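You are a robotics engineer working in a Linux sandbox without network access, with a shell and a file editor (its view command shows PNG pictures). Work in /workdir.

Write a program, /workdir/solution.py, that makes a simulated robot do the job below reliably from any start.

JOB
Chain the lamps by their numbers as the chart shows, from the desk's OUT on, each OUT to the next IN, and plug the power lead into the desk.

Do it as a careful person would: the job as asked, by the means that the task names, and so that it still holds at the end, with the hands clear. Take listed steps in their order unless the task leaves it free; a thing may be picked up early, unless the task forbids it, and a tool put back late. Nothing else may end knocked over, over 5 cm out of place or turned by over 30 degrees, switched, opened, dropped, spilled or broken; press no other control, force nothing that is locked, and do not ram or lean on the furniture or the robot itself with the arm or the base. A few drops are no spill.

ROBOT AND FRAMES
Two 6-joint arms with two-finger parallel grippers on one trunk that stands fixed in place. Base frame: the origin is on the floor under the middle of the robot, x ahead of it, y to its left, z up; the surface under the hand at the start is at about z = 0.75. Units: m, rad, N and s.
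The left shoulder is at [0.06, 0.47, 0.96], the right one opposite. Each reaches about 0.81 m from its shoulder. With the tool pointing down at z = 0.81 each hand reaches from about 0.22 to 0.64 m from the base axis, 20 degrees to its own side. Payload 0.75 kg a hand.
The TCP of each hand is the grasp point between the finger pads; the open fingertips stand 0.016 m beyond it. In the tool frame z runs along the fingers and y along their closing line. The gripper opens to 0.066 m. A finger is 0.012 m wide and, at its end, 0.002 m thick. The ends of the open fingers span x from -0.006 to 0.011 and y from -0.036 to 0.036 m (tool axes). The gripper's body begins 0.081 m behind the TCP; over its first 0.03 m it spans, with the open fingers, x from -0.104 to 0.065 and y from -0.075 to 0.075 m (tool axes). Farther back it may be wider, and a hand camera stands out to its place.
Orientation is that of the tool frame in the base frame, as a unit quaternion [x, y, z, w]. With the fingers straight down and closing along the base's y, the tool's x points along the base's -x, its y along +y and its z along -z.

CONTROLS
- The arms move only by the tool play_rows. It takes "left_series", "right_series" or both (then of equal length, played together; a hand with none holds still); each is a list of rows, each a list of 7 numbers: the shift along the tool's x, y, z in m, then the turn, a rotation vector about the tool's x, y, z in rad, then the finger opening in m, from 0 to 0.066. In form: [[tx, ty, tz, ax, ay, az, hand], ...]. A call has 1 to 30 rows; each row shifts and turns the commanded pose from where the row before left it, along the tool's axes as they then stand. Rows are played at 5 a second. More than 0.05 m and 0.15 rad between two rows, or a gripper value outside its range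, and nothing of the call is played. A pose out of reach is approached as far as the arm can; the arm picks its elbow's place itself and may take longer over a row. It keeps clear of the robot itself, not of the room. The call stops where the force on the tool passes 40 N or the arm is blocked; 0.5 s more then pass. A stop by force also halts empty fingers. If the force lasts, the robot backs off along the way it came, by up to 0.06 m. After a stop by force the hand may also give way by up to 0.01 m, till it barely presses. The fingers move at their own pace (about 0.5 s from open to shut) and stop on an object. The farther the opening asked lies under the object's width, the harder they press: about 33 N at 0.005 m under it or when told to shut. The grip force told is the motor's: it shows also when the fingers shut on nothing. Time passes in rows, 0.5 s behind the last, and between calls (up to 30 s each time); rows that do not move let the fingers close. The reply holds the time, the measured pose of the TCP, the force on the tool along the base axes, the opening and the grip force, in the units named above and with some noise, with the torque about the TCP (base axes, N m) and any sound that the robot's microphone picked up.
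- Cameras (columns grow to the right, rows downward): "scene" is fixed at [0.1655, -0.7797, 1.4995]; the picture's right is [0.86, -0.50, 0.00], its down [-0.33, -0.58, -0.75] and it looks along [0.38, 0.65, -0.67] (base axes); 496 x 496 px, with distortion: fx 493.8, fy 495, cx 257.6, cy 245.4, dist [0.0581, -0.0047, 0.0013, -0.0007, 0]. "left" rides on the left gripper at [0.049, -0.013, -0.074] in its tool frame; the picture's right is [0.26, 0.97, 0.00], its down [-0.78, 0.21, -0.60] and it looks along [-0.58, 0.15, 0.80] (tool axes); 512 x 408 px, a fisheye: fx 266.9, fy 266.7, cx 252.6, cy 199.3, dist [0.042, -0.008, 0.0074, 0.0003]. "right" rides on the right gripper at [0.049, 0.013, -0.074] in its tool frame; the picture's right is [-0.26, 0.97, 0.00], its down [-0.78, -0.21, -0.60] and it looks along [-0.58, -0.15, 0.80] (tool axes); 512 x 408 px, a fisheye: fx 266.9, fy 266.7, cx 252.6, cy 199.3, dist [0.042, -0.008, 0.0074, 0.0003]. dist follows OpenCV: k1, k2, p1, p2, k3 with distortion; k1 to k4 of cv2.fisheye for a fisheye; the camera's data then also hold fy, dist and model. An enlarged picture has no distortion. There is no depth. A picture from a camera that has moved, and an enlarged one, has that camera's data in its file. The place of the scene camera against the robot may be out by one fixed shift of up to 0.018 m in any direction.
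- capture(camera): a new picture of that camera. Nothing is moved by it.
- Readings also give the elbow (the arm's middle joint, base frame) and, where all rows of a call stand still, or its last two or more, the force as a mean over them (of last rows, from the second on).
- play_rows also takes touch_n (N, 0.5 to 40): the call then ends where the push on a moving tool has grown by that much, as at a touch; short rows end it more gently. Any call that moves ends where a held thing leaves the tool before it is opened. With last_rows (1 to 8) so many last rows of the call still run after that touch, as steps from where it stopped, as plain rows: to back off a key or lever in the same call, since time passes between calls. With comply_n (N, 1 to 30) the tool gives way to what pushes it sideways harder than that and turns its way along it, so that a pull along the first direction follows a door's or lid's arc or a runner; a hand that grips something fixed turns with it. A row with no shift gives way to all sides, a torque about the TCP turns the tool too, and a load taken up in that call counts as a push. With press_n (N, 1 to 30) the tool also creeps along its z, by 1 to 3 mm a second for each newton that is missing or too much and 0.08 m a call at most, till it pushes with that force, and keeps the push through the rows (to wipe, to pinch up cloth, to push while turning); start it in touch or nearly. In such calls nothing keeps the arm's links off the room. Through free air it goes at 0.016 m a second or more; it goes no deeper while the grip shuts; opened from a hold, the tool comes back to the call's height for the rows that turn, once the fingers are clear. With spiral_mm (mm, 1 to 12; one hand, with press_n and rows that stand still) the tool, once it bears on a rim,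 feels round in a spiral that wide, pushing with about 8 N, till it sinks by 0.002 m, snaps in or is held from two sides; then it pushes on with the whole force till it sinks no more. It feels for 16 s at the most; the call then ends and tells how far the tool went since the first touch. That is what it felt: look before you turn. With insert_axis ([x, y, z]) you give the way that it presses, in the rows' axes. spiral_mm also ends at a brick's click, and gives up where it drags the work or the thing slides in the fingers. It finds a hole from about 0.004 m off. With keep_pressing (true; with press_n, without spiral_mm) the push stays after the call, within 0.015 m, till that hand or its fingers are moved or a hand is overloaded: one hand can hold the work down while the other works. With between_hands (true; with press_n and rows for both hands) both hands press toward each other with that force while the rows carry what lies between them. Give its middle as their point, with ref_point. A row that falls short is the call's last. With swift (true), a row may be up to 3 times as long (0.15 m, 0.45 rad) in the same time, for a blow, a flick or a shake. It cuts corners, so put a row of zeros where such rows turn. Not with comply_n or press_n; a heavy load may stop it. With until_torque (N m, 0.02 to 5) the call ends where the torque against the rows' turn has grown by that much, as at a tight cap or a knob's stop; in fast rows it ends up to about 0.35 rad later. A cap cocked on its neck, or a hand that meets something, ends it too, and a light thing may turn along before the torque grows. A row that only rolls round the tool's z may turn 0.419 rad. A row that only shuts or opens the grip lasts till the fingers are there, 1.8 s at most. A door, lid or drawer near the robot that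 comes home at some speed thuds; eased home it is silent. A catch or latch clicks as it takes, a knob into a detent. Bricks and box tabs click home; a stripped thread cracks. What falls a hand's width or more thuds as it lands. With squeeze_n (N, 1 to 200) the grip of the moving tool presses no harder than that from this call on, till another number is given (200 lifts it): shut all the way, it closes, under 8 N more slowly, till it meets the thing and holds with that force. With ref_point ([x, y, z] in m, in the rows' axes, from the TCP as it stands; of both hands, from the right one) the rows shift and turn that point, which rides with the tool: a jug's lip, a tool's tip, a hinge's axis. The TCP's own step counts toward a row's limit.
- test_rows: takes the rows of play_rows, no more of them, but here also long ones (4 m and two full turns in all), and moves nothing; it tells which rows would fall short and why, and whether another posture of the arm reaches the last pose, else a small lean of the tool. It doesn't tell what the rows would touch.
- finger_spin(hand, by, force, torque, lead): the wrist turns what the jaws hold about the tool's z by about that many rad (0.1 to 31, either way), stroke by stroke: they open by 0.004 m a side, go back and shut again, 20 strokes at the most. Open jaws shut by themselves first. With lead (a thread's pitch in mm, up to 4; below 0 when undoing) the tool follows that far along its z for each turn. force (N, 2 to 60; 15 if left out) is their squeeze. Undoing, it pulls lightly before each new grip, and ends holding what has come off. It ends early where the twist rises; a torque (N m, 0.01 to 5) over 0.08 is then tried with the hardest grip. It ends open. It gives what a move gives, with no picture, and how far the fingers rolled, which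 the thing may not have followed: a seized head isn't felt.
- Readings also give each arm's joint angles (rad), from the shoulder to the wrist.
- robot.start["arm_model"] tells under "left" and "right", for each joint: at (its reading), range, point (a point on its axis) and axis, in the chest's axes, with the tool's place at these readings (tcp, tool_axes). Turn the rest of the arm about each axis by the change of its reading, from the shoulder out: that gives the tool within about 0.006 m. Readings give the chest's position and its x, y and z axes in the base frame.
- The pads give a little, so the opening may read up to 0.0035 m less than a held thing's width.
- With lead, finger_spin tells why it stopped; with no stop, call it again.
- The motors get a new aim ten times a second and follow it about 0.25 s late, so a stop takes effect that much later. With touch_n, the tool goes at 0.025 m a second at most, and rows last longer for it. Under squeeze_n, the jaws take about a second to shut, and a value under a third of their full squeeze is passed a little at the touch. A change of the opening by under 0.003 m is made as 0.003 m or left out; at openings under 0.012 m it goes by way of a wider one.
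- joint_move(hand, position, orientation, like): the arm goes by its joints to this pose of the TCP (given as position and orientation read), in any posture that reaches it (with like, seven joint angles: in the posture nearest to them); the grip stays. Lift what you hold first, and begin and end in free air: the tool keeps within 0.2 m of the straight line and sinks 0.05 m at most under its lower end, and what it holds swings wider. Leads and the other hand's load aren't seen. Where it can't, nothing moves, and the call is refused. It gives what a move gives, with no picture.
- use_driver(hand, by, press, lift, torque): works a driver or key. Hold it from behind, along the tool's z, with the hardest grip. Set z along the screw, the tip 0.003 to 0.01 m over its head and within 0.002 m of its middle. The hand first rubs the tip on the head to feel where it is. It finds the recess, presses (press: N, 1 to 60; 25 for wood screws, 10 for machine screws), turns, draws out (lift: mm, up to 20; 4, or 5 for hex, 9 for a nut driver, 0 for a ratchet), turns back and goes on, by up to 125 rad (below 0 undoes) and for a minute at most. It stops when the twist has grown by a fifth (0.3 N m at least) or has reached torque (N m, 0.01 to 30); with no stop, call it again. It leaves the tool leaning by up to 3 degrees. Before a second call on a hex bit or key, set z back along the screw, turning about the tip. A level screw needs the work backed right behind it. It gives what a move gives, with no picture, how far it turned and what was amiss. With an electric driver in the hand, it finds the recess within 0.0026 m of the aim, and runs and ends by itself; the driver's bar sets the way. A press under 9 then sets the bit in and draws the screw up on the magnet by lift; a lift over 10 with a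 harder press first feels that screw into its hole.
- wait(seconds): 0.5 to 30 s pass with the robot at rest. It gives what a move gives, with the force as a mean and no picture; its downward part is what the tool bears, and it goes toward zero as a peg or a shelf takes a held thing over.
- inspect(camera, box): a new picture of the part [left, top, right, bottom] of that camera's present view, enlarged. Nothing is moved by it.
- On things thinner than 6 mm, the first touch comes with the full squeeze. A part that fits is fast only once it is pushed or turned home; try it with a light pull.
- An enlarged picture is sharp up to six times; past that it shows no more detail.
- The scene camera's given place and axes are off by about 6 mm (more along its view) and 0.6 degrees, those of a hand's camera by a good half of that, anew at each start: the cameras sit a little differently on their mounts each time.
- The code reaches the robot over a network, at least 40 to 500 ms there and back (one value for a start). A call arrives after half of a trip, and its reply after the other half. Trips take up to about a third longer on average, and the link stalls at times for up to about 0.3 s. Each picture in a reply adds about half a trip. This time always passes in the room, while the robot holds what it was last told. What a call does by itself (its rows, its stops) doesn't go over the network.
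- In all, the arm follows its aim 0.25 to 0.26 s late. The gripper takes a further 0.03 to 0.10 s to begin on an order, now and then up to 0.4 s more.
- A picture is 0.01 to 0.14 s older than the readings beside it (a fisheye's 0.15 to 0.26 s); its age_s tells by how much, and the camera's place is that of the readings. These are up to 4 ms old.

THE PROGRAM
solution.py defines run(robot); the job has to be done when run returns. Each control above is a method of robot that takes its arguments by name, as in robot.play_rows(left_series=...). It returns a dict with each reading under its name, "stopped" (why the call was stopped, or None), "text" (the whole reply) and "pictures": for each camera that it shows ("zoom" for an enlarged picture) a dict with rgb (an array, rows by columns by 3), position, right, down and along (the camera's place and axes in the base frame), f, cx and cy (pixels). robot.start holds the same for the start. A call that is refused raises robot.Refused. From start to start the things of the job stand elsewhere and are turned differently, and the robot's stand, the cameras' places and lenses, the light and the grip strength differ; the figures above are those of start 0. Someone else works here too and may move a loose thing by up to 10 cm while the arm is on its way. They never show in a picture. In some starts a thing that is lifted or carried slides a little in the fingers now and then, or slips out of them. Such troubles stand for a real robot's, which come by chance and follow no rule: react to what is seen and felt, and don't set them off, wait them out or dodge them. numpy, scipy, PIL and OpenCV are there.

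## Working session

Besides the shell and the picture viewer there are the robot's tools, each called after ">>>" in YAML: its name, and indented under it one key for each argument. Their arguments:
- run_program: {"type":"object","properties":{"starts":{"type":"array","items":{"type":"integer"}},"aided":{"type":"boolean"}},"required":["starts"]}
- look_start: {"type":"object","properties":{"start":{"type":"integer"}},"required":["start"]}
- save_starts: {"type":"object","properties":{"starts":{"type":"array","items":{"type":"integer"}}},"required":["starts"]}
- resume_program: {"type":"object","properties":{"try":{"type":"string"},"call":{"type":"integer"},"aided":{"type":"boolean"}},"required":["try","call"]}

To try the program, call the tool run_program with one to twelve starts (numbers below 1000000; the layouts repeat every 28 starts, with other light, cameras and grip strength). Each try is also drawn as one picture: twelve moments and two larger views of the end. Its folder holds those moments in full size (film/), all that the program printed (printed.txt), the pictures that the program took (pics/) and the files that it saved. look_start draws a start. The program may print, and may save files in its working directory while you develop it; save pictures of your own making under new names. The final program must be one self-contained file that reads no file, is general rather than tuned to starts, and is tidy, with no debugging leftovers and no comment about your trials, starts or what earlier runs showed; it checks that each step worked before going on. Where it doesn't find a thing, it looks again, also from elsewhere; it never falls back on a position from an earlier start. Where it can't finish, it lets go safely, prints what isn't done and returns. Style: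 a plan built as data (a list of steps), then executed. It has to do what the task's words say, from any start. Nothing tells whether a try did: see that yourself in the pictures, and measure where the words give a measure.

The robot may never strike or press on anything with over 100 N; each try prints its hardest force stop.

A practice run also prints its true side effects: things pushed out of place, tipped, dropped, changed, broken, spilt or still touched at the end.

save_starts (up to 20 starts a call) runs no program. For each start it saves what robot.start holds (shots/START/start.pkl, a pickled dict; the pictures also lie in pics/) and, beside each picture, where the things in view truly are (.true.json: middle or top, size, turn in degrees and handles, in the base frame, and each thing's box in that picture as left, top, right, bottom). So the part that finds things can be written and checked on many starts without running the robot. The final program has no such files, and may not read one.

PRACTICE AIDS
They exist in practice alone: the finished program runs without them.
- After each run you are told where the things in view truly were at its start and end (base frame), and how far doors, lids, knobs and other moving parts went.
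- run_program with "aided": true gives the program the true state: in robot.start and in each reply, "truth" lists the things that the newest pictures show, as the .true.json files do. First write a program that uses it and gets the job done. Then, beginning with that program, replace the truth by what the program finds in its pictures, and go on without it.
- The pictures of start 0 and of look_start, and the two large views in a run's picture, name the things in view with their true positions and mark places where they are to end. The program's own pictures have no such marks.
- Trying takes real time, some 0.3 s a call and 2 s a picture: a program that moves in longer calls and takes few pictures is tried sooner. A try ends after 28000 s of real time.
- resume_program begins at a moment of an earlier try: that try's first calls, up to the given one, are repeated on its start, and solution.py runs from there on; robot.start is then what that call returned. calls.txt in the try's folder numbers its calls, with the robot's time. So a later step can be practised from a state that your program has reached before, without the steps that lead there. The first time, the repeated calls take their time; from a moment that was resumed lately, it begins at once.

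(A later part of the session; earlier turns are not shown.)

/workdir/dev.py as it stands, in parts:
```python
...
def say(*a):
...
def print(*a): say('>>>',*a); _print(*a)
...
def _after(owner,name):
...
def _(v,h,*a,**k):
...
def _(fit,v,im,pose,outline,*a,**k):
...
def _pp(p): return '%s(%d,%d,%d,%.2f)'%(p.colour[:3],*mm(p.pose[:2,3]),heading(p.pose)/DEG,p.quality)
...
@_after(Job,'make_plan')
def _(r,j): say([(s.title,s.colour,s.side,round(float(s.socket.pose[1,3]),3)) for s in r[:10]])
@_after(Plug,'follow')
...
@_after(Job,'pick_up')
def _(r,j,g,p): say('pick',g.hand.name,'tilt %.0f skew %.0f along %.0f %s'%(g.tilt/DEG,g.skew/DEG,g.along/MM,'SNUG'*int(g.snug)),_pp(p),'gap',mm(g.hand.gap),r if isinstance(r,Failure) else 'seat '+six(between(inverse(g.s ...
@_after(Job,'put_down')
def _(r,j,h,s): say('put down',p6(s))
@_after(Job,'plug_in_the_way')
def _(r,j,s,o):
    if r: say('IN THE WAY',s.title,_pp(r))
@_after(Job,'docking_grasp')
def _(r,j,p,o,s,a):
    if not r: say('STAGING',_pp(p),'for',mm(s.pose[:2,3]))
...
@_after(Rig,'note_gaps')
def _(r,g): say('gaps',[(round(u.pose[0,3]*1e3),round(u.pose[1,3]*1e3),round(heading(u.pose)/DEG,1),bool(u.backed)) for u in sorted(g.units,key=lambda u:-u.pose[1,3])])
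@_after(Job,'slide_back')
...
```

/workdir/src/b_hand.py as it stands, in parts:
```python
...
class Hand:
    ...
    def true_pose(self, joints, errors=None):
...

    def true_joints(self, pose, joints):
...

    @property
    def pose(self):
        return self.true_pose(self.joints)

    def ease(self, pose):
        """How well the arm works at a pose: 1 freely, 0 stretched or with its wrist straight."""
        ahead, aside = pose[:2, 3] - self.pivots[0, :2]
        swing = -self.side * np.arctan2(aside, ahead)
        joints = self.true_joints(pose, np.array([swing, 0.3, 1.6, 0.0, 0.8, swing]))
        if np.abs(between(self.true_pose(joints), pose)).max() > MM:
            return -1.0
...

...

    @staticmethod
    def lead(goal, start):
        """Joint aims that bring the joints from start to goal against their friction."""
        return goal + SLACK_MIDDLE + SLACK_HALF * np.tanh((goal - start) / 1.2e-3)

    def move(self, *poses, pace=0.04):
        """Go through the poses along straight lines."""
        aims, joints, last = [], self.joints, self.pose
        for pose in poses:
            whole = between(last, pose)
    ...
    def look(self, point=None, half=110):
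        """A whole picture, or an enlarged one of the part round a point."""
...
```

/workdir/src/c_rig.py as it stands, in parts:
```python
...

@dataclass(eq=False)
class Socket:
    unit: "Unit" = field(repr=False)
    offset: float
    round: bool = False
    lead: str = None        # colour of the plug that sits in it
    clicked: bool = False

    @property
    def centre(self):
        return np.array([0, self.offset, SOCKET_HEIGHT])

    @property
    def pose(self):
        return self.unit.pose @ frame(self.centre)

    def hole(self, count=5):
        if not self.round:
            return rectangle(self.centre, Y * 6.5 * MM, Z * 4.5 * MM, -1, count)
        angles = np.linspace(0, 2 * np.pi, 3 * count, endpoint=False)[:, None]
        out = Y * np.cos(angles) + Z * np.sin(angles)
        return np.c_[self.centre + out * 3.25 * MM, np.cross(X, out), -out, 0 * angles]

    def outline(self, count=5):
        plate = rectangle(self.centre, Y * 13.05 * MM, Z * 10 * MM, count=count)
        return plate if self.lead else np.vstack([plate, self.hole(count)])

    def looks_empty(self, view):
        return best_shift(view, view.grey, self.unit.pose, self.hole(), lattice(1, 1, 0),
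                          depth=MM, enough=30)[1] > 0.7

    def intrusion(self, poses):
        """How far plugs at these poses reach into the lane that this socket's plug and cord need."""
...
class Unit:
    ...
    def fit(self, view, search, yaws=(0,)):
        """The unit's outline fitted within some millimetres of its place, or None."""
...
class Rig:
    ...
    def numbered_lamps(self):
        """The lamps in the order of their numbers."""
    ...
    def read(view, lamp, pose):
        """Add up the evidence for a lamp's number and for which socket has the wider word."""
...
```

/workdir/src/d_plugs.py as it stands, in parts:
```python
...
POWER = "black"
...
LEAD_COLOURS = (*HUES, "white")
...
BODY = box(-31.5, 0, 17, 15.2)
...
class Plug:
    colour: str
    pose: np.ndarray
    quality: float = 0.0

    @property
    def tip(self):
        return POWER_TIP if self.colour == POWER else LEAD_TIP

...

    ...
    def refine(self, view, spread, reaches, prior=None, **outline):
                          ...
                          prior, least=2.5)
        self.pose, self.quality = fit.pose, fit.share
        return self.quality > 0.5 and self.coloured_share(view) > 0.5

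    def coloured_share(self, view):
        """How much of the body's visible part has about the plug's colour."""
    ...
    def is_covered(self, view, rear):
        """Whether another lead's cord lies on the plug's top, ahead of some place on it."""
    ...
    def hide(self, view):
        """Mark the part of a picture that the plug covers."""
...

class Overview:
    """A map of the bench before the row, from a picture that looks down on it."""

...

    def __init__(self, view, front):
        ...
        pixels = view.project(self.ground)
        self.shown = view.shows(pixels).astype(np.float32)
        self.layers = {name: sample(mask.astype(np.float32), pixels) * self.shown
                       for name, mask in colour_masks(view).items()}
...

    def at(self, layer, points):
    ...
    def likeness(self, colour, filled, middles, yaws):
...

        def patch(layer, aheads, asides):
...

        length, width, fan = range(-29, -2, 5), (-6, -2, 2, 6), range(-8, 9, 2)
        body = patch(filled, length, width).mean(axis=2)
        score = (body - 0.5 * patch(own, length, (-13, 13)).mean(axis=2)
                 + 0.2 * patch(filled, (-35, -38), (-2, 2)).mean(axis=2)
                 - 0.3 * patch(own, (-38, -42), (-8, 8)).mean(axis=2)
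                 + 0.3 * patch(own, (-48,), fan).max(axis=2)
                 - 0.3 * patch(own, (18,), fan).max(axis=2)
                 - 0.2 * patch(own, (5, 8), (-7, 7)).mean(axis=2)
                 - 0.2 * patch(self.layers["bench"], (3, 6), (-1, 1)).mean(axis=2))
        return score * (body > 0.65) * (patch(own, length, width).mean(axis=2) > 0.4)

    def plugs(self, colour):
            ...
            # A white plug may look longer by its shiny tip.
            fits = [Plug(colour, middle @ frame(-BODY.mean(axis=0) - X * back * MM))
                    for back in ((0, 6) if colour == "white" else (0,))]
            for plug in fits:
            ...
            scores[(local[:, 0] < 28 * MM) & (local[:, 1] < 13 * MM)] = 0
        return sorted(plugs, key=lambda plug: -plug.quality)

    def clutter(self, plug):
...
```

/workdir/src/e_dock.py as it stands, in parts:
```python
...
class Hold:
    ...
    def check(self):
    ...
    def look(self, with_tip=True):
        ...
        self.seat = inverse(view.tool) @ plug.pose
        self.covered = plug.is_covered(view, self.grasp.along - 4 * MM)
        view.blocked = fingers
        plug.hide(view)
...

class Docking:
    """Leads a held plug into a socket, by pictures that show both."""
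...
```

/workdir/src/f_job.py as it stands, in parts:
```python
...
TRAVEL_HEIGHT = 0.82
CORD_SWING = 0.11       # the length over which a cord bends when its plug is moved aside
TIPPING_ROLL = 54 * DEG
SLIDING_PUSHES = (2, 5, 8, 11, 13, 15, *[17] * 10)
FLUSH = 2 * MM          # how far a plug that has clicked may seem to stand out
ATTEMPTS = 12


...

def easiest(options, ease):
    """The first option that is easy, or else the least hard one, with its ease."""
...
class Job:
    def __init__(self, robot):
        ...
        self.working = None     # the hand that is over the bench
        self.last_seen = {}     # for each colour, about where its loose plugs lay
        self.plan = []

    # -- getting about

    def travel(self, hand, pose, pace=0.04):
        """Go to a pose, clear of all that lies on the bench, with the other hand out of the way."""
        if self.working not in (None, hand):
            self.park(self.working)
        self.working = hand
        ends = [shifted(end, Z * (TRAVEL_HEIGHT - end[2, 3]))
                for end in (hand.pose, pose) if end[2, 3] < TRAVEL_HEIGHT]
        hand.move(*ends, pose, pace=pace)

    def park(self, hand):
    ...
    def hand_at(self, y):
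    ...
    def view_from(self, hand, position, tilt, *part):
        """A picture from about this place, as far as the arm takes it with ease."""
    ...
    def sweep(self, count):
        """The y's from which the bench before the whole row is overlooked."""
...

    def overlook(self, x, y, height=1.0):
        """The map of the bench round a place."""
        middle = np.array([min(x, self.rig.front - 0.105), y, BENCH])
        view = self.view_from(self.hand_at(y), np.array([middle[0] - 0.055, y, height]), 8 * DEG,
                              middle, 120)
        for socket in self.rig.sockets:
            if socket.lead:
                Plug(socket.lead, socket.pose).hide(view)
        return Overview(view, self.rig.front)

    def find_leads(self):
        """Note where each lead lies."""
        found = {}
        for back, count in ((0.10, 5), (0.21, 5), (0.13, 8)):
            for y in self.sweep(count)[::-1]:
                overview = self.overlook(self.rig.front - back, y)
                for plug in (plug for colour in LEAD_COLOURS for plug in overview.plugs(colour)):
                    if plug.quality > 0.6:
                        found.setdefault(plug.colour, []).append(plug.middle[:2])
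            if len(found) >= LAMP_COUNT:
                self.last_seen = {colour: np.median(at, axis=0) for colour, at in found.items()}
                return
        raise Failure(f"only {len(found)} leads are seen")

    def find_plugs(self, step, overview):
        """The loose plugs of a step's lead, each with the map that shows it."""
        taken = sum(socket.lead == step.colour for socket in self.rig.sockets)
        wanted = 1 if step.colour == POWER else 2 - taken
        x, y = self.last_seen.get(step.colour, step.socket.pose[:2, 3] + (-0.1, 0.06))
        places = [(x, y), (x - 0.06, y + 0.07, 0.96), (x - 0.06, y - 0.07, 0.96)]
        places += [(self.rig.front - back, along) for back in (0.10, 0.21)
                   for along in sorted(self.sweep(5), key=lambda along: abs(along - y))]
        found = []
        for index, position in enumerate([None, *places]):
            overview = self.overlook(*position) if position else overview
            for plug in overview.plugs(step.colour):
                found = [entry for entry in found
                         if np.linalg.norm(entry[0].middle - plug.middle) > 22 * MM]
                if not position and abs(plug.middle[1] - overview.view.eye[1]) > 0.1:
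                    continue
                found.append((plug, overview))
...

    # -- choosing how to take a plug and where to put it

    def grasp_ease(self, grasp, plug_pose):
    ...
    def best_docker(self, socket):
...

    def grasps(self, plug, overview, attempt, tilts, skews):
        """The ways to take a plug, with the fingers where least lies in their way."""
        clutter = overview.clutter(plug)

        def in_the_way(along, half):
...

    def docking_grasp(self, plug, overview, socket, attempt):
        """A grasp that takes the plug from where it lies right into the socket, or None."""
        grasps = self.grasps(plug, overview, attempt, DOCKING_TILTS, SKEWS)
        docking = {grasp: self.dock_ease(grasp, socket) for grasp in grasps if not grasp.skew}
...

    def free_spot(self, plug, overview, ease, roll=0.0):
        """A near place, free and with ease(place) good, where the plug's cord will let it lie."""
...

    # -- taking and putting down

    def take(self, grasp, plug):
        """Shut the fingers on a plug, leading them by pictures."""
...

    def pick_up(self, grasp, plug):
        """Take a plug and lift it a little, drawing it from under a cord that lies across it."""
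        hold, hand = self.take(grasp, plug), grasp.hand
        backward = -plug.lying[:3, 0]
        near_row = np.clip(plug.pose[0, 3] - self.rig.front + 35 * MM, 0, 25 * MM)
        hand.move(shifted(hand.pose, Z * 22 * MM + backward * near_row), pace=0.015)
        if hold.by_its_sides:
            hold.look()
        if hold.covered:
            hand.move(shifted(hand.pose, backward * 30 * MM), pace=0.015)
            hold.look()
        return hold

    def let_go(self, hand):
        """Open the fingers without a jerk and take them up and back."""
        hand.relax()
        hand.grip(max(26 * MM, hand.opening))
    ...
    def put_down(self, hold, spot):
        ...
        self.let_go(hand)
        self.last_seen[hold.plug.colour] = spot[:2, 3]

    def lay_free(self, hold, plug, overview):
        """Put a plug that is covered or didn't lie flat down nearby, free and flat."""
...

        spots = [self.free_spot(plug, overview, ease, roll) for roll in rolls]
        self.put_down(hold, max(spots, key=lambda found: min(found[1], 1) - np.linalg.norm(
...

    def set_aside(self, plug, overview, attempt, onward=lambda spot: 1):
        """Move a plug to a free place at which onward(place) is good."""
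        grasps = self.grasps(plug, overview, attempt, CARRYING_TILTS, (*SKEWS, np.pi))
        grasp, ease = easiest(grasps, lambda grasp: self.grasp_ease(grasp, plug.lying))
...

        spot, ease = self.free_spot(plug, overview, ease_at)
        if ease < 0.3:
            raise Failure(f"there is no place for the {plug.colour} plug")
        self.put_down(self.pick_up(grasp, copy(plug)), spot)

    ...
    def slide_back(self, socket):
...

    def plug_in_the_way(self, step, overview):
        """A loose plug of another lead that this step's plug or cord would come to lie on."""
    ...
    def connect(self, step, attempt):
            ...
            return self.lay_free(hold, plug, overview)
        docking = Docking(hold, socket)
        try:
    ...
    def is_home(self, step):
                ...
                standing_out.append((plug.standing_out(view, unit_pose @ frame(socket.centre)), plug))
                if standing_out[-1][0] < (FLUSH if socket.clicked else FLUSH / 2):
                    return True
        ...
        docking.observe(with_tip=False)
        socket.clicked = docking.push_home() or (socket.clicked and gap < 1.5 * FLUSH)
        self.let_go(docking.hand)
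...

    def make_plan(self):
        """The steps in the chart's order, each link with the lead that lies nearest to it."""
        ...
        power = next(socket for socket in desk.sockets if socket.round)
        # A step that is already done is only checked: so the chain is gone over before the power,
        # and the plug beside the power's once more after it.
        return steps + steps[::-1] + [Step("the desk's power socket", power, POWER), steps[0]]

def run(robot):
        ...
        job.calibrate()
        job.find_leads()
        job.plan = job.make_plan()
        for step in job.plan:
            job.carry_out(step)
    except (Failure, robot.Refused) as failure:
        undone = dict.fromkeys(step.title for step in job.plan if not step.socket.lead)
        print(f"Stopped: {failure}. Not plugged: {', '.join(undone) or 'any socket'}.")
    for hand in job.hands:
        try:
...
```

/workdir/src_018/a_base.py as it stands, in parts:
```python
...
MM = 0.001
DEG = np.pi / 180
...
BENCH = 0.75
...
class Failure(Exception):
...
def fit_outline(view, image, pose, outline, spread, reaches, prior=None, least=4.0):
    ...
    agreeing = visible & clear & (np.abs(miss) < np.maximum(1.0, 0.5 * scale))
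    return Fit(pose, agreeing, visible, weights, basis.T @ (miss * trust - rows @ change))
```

View /workdir/v/a.png

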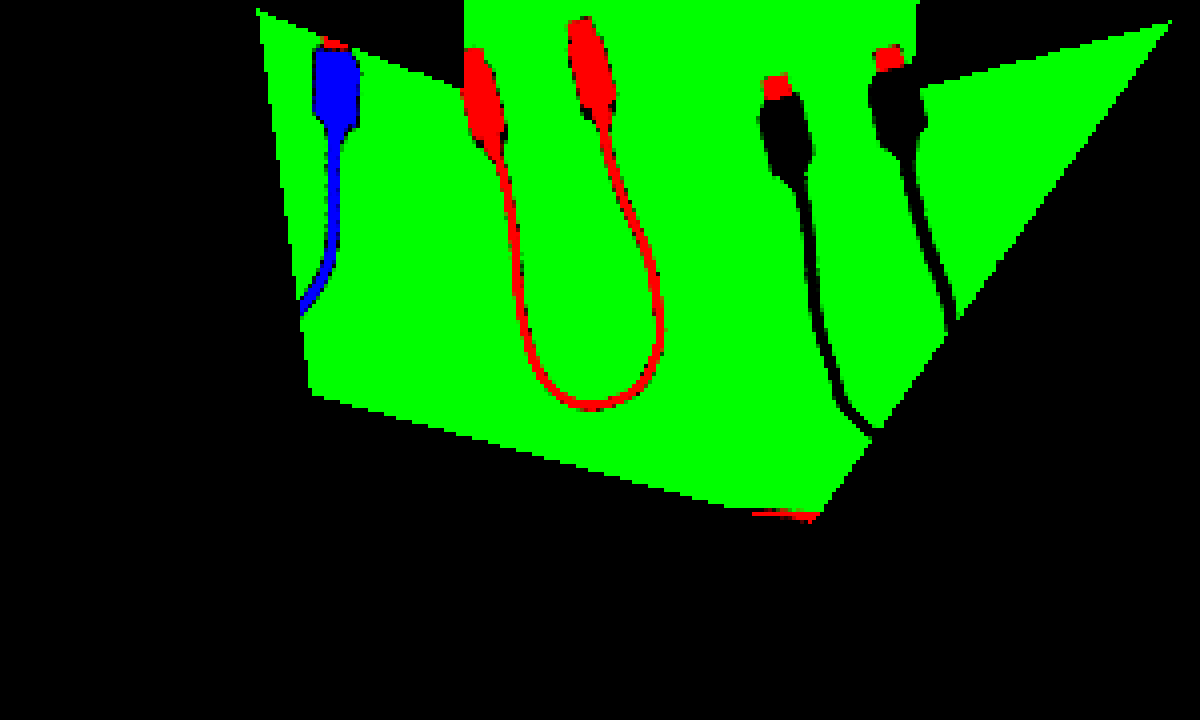

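View /workdir/v/b.png

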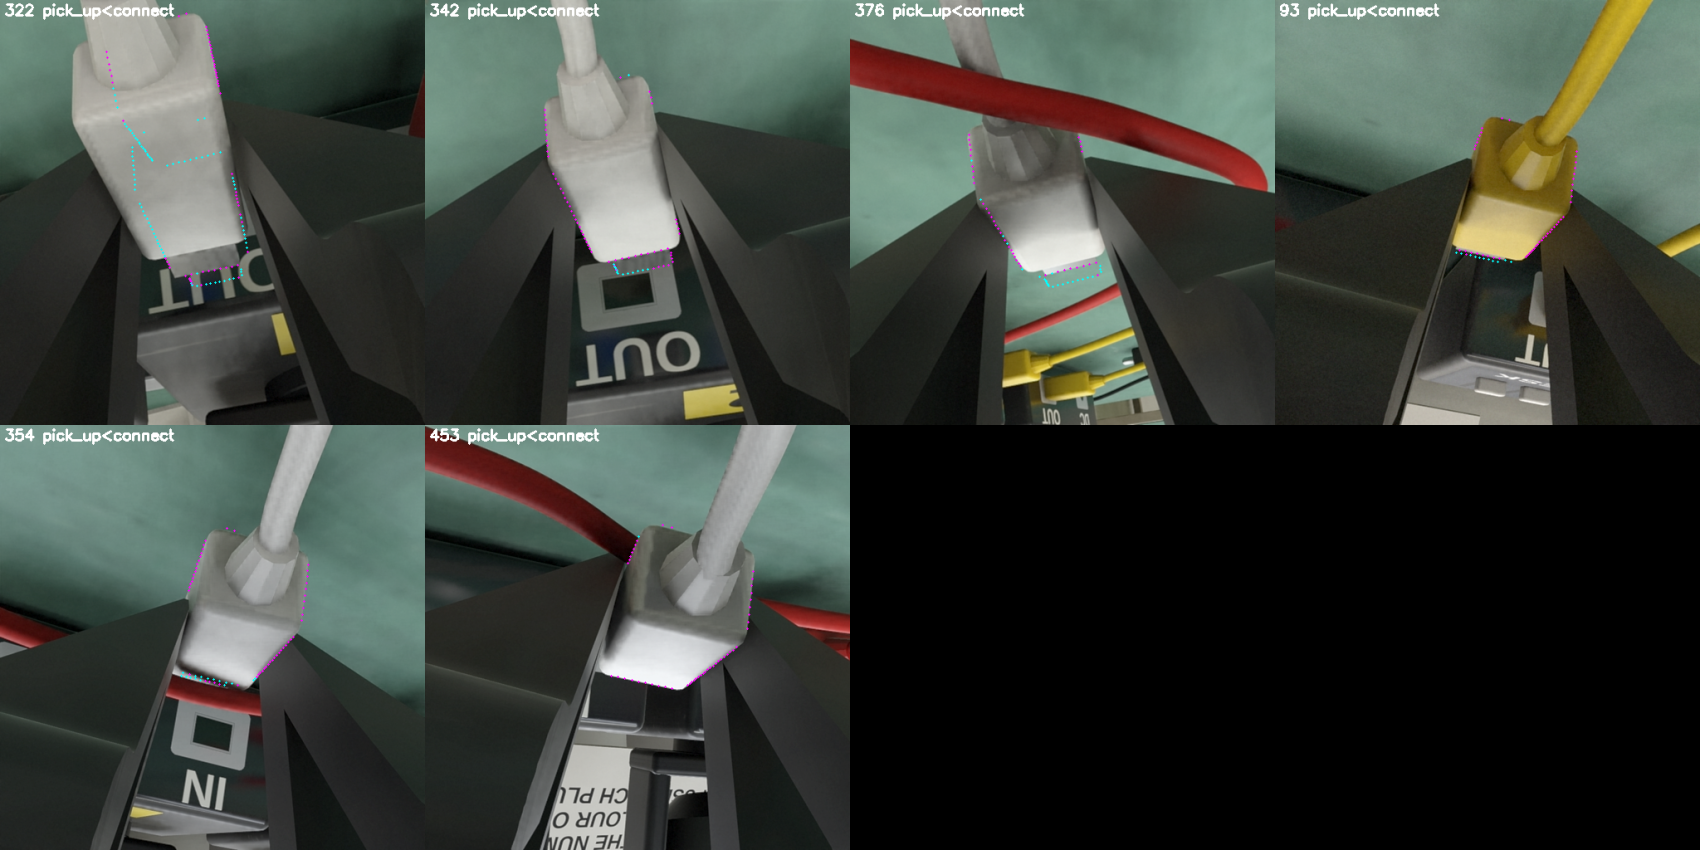

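```bash
cd /workdir && cp -r src src_019 && python3 - <<'E'
import re
def sub(path,old,new,count=1):
    s=open(path).read()
    assert s.count(old)>=1,(path,old)
    assert count!=1 or s.count(old)==1,(path,old,s.count(old))
    open(path,'w').write(s.replace(old,new))
a,b,c,d,e,f=['src/'+n for n in('a_base.py','b_hand.py','c_rig.py','d_plugs.py','e_dock.py','f_job.py')]
sub(a,'''    pose: np.ndarray
    agreeing''','''    pose: np.ndarray
    edges: np.ndarray
    agreeing''')
sub(a,'Fit(pose, agreeing,','Fit(pose, edges, agreeing,')
sub(b,'''    def ease(self, pose):
        """How well the arm works at a pose: 1 freely, 0 stretched or with its wrist straight."""
        ahead, aside = pose[:2, 3] - self.pivots[0, :2]
        swing = -self.side * np.arctan2(aside, ahead)
        joints = self.true_joints(pose, np.array([swing, 0.3, 1.6, 0.0, 0.8, swing]))
''','''    def posture(self, pose):
        """The joint angles for a pose, with the elbow up and the wrist bent down."""
        ahead, aside = pose[:2, 3] - self.pivots[0, :2]
        swing = -self.side * np.arctan2(aside, ahead)
        return self.true_joints(pose, np.array([swing, 0.3, 1.6, 0.0, 0.8, swing]))

    def halfway(self, start, end):
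        """For a wide turn, the pose halfway that keeps the wrist from its stops; else nothing."""
        if np.linalg.norm(between(start, end)[3:]) < 120 * DEG:
            return []
        joints = (self.true_joints(start, self.joints) + self.posture(end)) / 2
        return [frame((start[:3, 3] + end[:3, 3]) / 2, self.true_pose(joints)[:3, :3])]

    def ease(self, pose):
        """How well the arm works at a pose: 1 freely, 0 stretched or with its wrist straight."""
        joints = self.posture(pose)
''')
sub(c,'''    @property
    def lamps(self):''','''    def front_at(self, y):
        """The x of the row's face beside some places."""
        units = sorted(self.units, key=lambda unit: unit.pose[1, 3])
        return np.interp(y, *np.array([unit.pose[1::-1, 3] for unit in units]).T)

    @property
    def lamps(self):''')
sub(d,'''    quality: float = 0.0
''','''    quality: float = 0.0
    tipless: bool = False           # a fit has found no tip where one should show
    overview: "Overview" = None     # the map on which it was found
''')
sub(d,'''        self.pose, self.quality = fit.pose, fit.share
''','''        self.pose, self.quality = fit.pose, fit.share
        on_tip = fit.visible & (fit.edges[:, 0] > 0)
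        self.tipless = on_tip.sum() >= 15 and fit.agreeing[on_tip].mean() < 0.2
''')
sub(d,'''        self.shown = view.shows(pixels).astype(np.float32)
''','''        self.shown = np.pad(view.shows(pixels)[1:-1, 1:-1], 1).astype(np.float32)
''')
sub(d,'''        body = patch(filled, length, width).mean(axis=2)
''','''        body = patch(filled, length, width).mean(axis=2)
        cord = patch(own, (-48,), fan).max(axis=2)
        whole = patch(self.shown, (-44, 14), (0,)).min(axis=2)
''')
sub(d,'''                 + 0.3 * patch(own, (-48,), fan).max(axis=2)
                 - 0.3 * patch(own, (18,), fan).max(axis=2)
''','''                 + 0.3 * (cord - patch(own, (18,), fan).max(axis=2))
''')
sub(d,'''        return score * (body > 0.65) * (patch(own, length, width).mean(axis=2) > 0.4)
''','''        return (score * (body > 0.65) * (patch(own, length, width).mean(axis=2) > 0.4)
                * (np.maximum(cord, whole) > 0.4))
''')
sub(d,'''            fits = [Plug(colour, middle @ frame(-BODY.mean(axis=0) - X * back * MM))
                    for back''','''            fits = [Plug(colour, middle @ frame(-BODY.mean(axis=0) - X * back * MM), overview=self)
                    for back''')
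sub(d,'''class Overview:
''','''def distinct(plugs):
    """Of plugs that were seen more than once, the clearest sighting; the clearest plugs first."""
    kept = []
    for plug in sorted(plugs, key=lambda plug: -plug.quality):
        if all(np.linalg.norm(plug.middle - other.middle) > 22 * MM for other in kept):
            kept.append(plug)
    return kept


class Overview:
''')
sub(d,"        return sorted(plugs, key=lambda plug: -plug.quality)\n","        return distinct(plugs)\n")
sub(e,"        self.covered = plug.is_covered(view, self.grasp.along - 4 * MM)\n","        self.covered = plug.tipless or plug.is_covered(view, self.grasp.along - 4 * MM)\n")

s=open(f).read()
def between_(s,start,end,new):
    i=s.index(start); j=s.index(end,i) if end else len(s)
    return s[:i]+new+s[j:]
s=s.replace('''FLUSH = 2 * MM          # how far a plug that has clicked may seem to stand out
ATTEMPTS = 12
''','''FLUSH = 3 * MM          # how far a plug that has clicked may seem to stand out
ATTEMPTS = 14
''').replace('''TIPPING_ROLL =''','''CORD_REACH = 0.27       # how far apart the cord lets its plugs lie without a pull
TIPPING_ROLL =''',1)
s=between_(s,'@dataclass\nclass Step','def easiest','''@dataclass(eq=False)
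class Step:
    """Put a plug into a socket."""
    title: str
    socket: Socket
    plug: Plug              # as it was last seen
    twin: "Step" = None     # the step for the lead's other plug

    @property
    def colour(self):
        return self.plug.colour

    def hindrance(self, later, poses):
        """How far a later step's plug, at these poses, is in the way of this step's lead.

        It must keep out of the lanes before both sockets. Unless its own socket lies between
        them, it must also keep out of the cord's arch, which it would hook when carried out.
        """
        sockets = [step.socket for step in (self, self.twin) if step]
        ends = np.array([socket.pose[:2, 3] for socket in sockets])
        half = np.ptp(ends[:, 1]) / 2
        depths = [socket.intrusion(poses) for socket in sockets]
        if half and abs(later.socket.pose[1, 3] - ends[:, 1].mean()) > half:
            ahead, aside = ((poses @ np.r_[BODY.mean(axis=0), 1])[..., :2] - ends.mean(axis=0)).T
            arch = 0.05 + 0.11 * np.sqrt(np.maximum(1 - (aside / half) ** 2, 0))
            depths.append(np.minimum(arch + ahead, half - np.abs(aside)))
        return np.max(depths, axis=0)


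''')
s=s.replace('''        self.last_seen = {}     # for each colour, about where its loose plugs lay
        self.plan = []
''','''        self.plan = []

    @property
    def waiting(self):
        """The steps that are still to be done, in their order."""
        return list(dict.fromkeys(step for step in self.plan if not step.socket.lead))
''')
s=s.replace('''        ends = [shifted(end, Z * (TRAVEL_HEIGHT - end[2, 3]))
                for end in (hand.pose, pose) if end[2, 3] < TRAVEL_HEIGHT]
        hand.move(*ends, pose, pace=pace)
''','''        start, end = (shifted(at, Z * max(TRAVEL_HEIGHT - at[2, 3], 0)) for at in (hand.pose, pose))
        rise, descent = ([way] if low[2, 3] < TRAVEL_HEIGHT else []
                         for way, low in ((start, hand.pose), (pose, pose)))
        hand.move(*rise, *hand.halfway(start, end), end, *descent, pace=pace)
''')
s=between_(s,'    def overlook(','    # -- choosing how','''    def overlook(self, x, y, height=1.0):
        """The map of the bench round a place."""
        front = self.rig.front_at(y)
        middle = np.array([min(x, front - 0.105), y, BENCH])
        view = self.view_from(self.hand_at(y), np.array([middle[0] - 0.055, y, height]), 8 * DEG,
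                              middle, 120)
        for socket in self.rig.sockets:
            if socket.lead:
                Plug(socket.lead, socket.pose).hide(view)
        return Overview(view, front)

    def find_leads(self):
        """Each lead as its left and its right plug, seen from the bend of its cord."""
        found = {colour: [] for colour in LEAD_COLOURS}
        for back, count, enough in ((0.10, 5, 2), (0.21, 5, 1), (0.13, 8, 1)):
            for y in self.sweep(count)[::-1]:
                overview = self.overlook(self.rig.front - back, y)
                for colour, known in found.items():
                    clear = [plug for plug in overview.plugs(colour) if plug.quality > 0.6]
                    found[colour] = distinct(known + clear)[:2]
            if all(len(plugs) >= enough for plugs in found.values()):
                return [self.left_and_right(plugs) for plugs in found.values()]
        missing = [colour for colour, plugs in found.items() if not plugs]
        raise Failure(f"no {' or '.join(missing)} lead is seen")

    @staticmethod
    def left_and_right(plugs):
        """A lead's plugs in the order that leaves its cord uncrossed; from one, a guess at both."""
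        leftward = unit_vector(sum(plug.lying[:3, 1] for plug in plugs) + 0.5 * Y)
        if len(plugs) == 1:
            return [Plug(plugs[0].colour, shifted(plugs[0].pose, side * leftward * 28 * MM))
                    for side in (1, -1)]
        return sorted(plugs, key=lambda plug: -leftward @ plug.middle)

    def identify(self, plugs):
        """Give plugs of one colour to the steps whose plugs lay nearest; tells which these are."""
        steps = [step for step in self.waiting if plugs and step.colour == plugs[0].colour]
        apart = [[np.sum((step.plug.middle - plug.middle) ** 2) for plug in plugs] for step in steps]
        pairs = list(zip(*linear_sum_assignment(apart))) if steps else []
        for row, column in pairs:
            steps[row].plug = plugs[column]
        return [steps[row] for row, _ in pairs]

    def find_plug(self, step, overview):
        """Find a step's plug anew, from farther and farther round; or else the lead's other one."""
        wanted = sum(other.colour == step.colour for other in self.waiting)
        x, y = np.mean([other.plug.middle[:2] for other in self.waiting
                        if other.colour == step.colour], axis=0)
        places = [(x, y), step.plug.middle[:2], (x - 0.06, y + 0.07, 0.96), (x - 0.06, y - 0.07, 0.96)]
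        places += [(self.rig.front - back, along) for back in (0.10, 0.21)
                   for along in sorted(self.sweep(5), key=lambda along: abs(along - y))]
        found = [plug for plug in overview.plugs(step.colour)
                 if abs(plug.middle[1] - overview.view.eye[1]) < 0.1]
        for index, position in enumerate(places):
            clear = sum(plug.quality > 0.65 for plug in found)
            if clear >= wanted or (found and index >= (4 if clear else 9)):
                break
            found = distinct(found + self.overlook(*position).plugs(step.colour))
        if not found:
            raise Failure(f"no loose {step.colour} plug is seen")
        if step not in self.identify(found[:wanted]):
            step.plug, step.twin.plug = step.twin.plug, step.plug

''')
s=s.replace('''    def grasps(self, plug, overview, attempt, tilts, skews):
        """The ways to take a plug, with the fingers where least lies in their way."""
        clutter = overview.clutter(plug)
''','''    @staticmethod
    def obstacles(plug):
        return plug.overview.clutter(plug)

    def grasps(self, plug, attempt, tilts, skews):
        """The ways to take a plug, with the fingers where least lies in their way."""
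        overview = plug.overview
        clutter = overview.clutter(plug)
''').replace('''    @staticmethod
    def obstacles(plug):
        return plug.overview.clutter(plug)

''','')
s=s.replace('def docking_grasp(self, plug, overview, socket, attempt)','def docking_grasp(self, plug, socket, attempt)').replace('self.grasps(plug, overview, attempt','self.grasps(plug, attempt')
s=between_(s,'    def free_spot(','    # -- taking and','''    def free_spot(self, step, plug, ease, roll=0.0):
        """A near place, free and with ease(place) good, where the plug's cord will let it lie."""
        overview, anchor = plug.overview, place(plug.lying, -X * (CORD_SWING + 16 * MM))
        middles = plug.middle + lattice(140, 200, 0, step=10)
        middles = middles[np.linalg.norm(middles - anchor, axis=1) > 0.8 * CORD_SWING]
        yaws = np.arctan2(*(middles - anchor)[:, 1::-1].T)
        spots = np.array([level((*middle[:2], BENCH + BODY[1, 2]), yaw) @ frame(-BODY.mean(axis=0))
                          for middle, yaw in zip(middles, yaws)])
        spine = np.array([[ahead * MM, 0, 0, 1] for ahead in (6, -8, -17, -28)])
        points = (spots @ spine.T).transpose(0, 2, 1)[..., :3]
        free = cv2.distanceTransform((overview.clutter(plug) == 0).astype(np.uint8), cv2.DIST_L2, 3)
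        room = np.minimum(overview.at(free * overview.CELL, points),
                          self.rig.front_at(points[..., 1]) - 15 * MM - points[..., 0])
        cost = (np.linalg.norm(middles - plug.middle, axis=1) + 0.03 * np.abs(yaws)
                + 0.3 * np.abs(middles[:, 1] - step.socket.pose[1, 3])
                + 400 * np.mean(np.maximum(24 * MM - room, 0) ** 2, axis=1)
                + 0.05 * (1 - overview.at(overview.shown, points).mean(axis=1))
                + 12 * sum(socket.intrusion(spots) for socket in self.rig.sockets if socket.lead))
        waiting = self.waiting
        earlier = {other.colour: other for other in waiting[:waiting.index(step)]}
        for index, other in enumerate(earlier.values()):
            if other is not step.twin:
                cost += (3 if index else 12) * other.hindrance(step, spots)
        if step.twin and step.twin.socket.lead:
            root = place(step.twin.socket.pose, BODY[0] * X)
            cost += 12 * np.maximum(np.linalg.norm(points[:, -1] - root, axis=1) - CORD_REACH, 0)
        rolled = frame(Z * 13 * MM, turn(X * roll)) if roll else np.eye(4)
        return easiest((spots[index] @ rolled for index in np.argsort(cost)), ease)

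''')
s=between_(s,'    def pick_up(','    def let_go(','''    def pick_up(self, grasp, plug):
        """Take a plug and lift it a little, drawing it from under what may lie over it."""
        hold, hand = self.take(grasp, plug), grasp.hand
        backward, tip = -plug.lying[:3, 0], place(plug.pose, plug.tip[1] * X)
        near_row = np.clip(tip[0] - self.rig.front_at(tip[1]) + 50 * MM, 0, 35 * MM)
        drawn = shifted(hand.pose, backward * near_row * max(-backward[0], 0))
        hand.move(shifted(drawn, Z * 4 * MM), shifted(drawn, Z * 22 * MM), pace=0.015)
        hold.check()
        if hold.by_its_sides:
            hold.look()
        if hold.covered:
            hand.move(shifted(hand.pose, backward * 30 * MM), pace=0.015)
            hold.look()
        return hold

''')
s=s.replace("        self.last_seen[hold.plug.colour] = spot[:2, 3]\n","        hold.plug.pose = spot\n")
s=s.replace("def lay_free(self, hold, plug, overview):","def lay_free(self, step, hold, plug):").replace("self.free_spot(plug, overview, ease, roll)","self.free_spot(step, plug, ease, roll)")
s=s.replace('''    def set_aside(self, plug, overview, attempt, onward=lambda spot: 1):
        """Move a plug to a free place at which onward(place) is good."""
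''','''    def set_aside(self, step, attempt, onward=lambda spot: 1):
        """Move a step's plug to a free place at which onward(place) is good."""
        plug = step.plug
''').replace("self.free_spot(plug, overview, ease_at)","self.free_spot(step, plug, ease_at)").replace("self.put_down(self.pick_up(grasp, copy(plug)), spot)","self.put_down(self.pick_up(grasp, plug), spot)")
s=between_(s,'    def plug_in_the_way(','        docking = Docking(hold, socket)','''    def in_the_way(self, step, overview):
        """A later step whose plug, as a map shows it, is in the way of this step's lead."""
        for colour in dict.fromkeys(later.colour for later in self.waiting):
            plugs = [plug for plug in overview.plugs(colour) if plug.quality > 0.6]
            for later in self.identify(plugs[:2]) if colour != step.colour else ():
                if step.hindrance(later, later.plug.lying) > 3 * MM:
                    return later
        return None

    def connect(self, step, attempt):
        """One round of a step: it clears the way, brings the plug within reach or plugs it in."""
        socket, clearing = step.socket, attempt < 6
        if not socket.unit.backed:
            self.slide_back(socket)
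        suspects = [later.plug.middle for later in self.waiting if later.colour != step.colour
                    and clearing and step.hindrance(later, later.plug.lying) > 3 * MM]
        for position in (*suspects, socket.pose[:3, 3]):
            overview = self.overlook(*position[:2])
            later = clearing and self.in_the_way(step, overview)
            if later:
                return self.set_aside(later, attempt)
        self.find_plug(step, overview)
        if attempt == 10 and step.twin in self.waiting and step.twin.plug.overview:
            step.plug, step.twin.plug = step.twin.plug, step.plug
        plug = copy(step.plug)
        grasp = self.docking_grasp(plug, socket, attempt)
        if not grasp:
            docker = self.best_docker(socket)
            return self.set_aside(step, attempt, lambda spot: self.grasp_ease(docker, spot))
        hold = self.pick_up(grasp, step.plug)
        if hold.covered or not hold.by_its_sides:
            return self.lay_free(step, hold, plug)
''')
s=s.replace("(FLUSH if socket.clicked else FLUSH / 2)","(FLUSH if socket.clicked else MM)").replace("gap < 1.5 * FLUSH","gap < FLUSH + MM")
s=between_(s,'    def make_plan(','        # A step that is already done','''    def make_plan(self, leads):
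        """The steps in the chart's order, each link with the lead that lies nearest to it."""
        desk = self.rig.desk
        chain = [("the desk's OUT", next(socket for socket in desk.sockets if not socket.round))]
        for number, lamp in enumerate(self.rig.numbered_lamps(), 1):
            inlet, outlet = (lamp.sockets[index] for index in np.argsort(lamp.lettering))
            chain += [(f"lamp {number}'s IN", inlet), (f"lamp {number}'s OUT", outlet)]
        links = list(zip(chain[0::2], chain[1::2]))
        ends = np.array([[socket.pose[1, 3] for _, socket in link] for link in links])
        lying = np.array([[plug.middle[1] for plug in lead] for lead in leads])
        nearest = linear_sum_assignment((ends.mean(axis=1)[:, None] - lying.mean(axis=1)) ** 2)[1]
        steps = []
        for link, (start, end), index in zip(links, ends, nearest):
            plugs = leads[index] if start > end else leads[index][::-1]
            first, second = (Step(*named, plug) for named, plug in zip(link, plugs))
            first.twin, second.twin = second, first
            steps += [first, second]
        socket = next(socket for socket in desk.sockets if socket.round)
        power = Step("the desk's power socket", socket,
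                     Plug(POWER, socket.pose @ frame((-0.1, 0.05, 0))))
''')
s=s.replace('''[Step("the desk's power socket", power, POWER), steps[0]]''','[power, steps[0]]')
s=s.replace('''        job.find_leads()
        job.plan = job.make_plan()
''','''        job.plan = job.make_plan(job.find_leads())
''').replace('''        undone = dict.fromkeys(step.title for step in job.plan if not step.socket.lead)
        print(f"Stopped: {failure}. Not plugged: {', '.join(undone) or 'any socket'}.")
''','''        undone = ", ".join(step.title for step in job.waiting) if job.plan else "any socket"
        print(f"Stopped: {failure}. Not plugged: {undone}.")
''')
open(f,'w').write(s)
sub('dev.py',"def _(r,j): say([(s.title,s.colour,s.side,round(float(s.socket.pose[1,3]),3)) for s in r[:10]])","def _(r,j,l):\n    for s in r[:10]: say('plan',s.title,round(float(s.socket.pose[1,3])*1e3),_pp(s.plug))")
sub('dev.py',"@_after(Job,'plug_in_the_way')","@_after(Job,'in_the_way')")
sub('dev.py',"say('IN THE WAY',s.title,_pp(r))","say('IN THE WAY',s.title,_pp(r.plug),'of',r.title,'by %.0f'%(1e3*s.hindrance(r,r.plug.lying)))")
sub('dev.py',"def _(r,j,p,o,s,a):","def _(r,j,p,s,a):")
sub('dev.py',"round(heading(u.pose)/DEG,1),","round(float(heading(u.pose)/DEG),1),")
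sub('dev.py',"' COVERED'*int(r.covered)","' COVERED'*int(r.covered)+' TIPLESS'*int(p.tipless)")
E
sh build.sh; sed -n '/def connect/,/def look_at/p' src/f_job.py
```

```text
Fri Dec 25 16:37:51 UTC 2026
    def connect(self, step, attempt):
        """One round of a step: it clears the way, brings the plug within reach or plugs it in."""
        socket, clearing = step.socket, attempt < 6
        if not socket.unit.backed:
            self.slide_back(socket)
        suspects = [later.plug.middle for later in self.waiting if later.colour != step.colour
                    and clearing and step.hindrance(later, later.plug.lying) > 3 * MM]
        for position in (*suspects, socket.pose[:3, 3]):
            overview = self.overlook(*position[:2])
            later = clearing and self.in_the_way(step, overview)
            if later:
                return self.set_aside(later, attempt)
        self.find_plug(step, overview)
        if attempt == 10 and step.twin in self.waiting and step.twin.plug.overview:
            step.plug, step.twin.plug = step.twin.plug, step.plug
        plug = copy(step.plug)
        grasp = self.docking_grasp(plug, socket, attempt)
        if not grasp:
            docker = self.best_docker(socket)
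            return self.set_aside(step, attempt, lambda spot: self.grasp_ease(docker, spot))
        hold = self.pick_up(grasp, step.plug)
        if hold.covered or not hold.by_its_sides:
            return self.lay_free(step, hold, plug)
        docking = Docking(hold, socket)
        try:
            self.travel(hold.hand, docking.tool_at(-STAND_OFF - 15 * MM, (0, 10 * MM)), pace=0.025)
            docking.enter()
        except Failure:
            if hold.hand.gap > 5 * MM:
                hold.hand.glide(shifted(hold.hand.pose, -X * 20 * MM))
                self.put_down(hold, plug.lying)
                socket.unit.follow(self.look_at(socket, 0))
            raise
        socket.lead = plug.colour
        socket.unit.backed = socket.clicked = docking.push_home()
        return self.let_go(hold.hand)

    def look_at(self, socket, aside):
```

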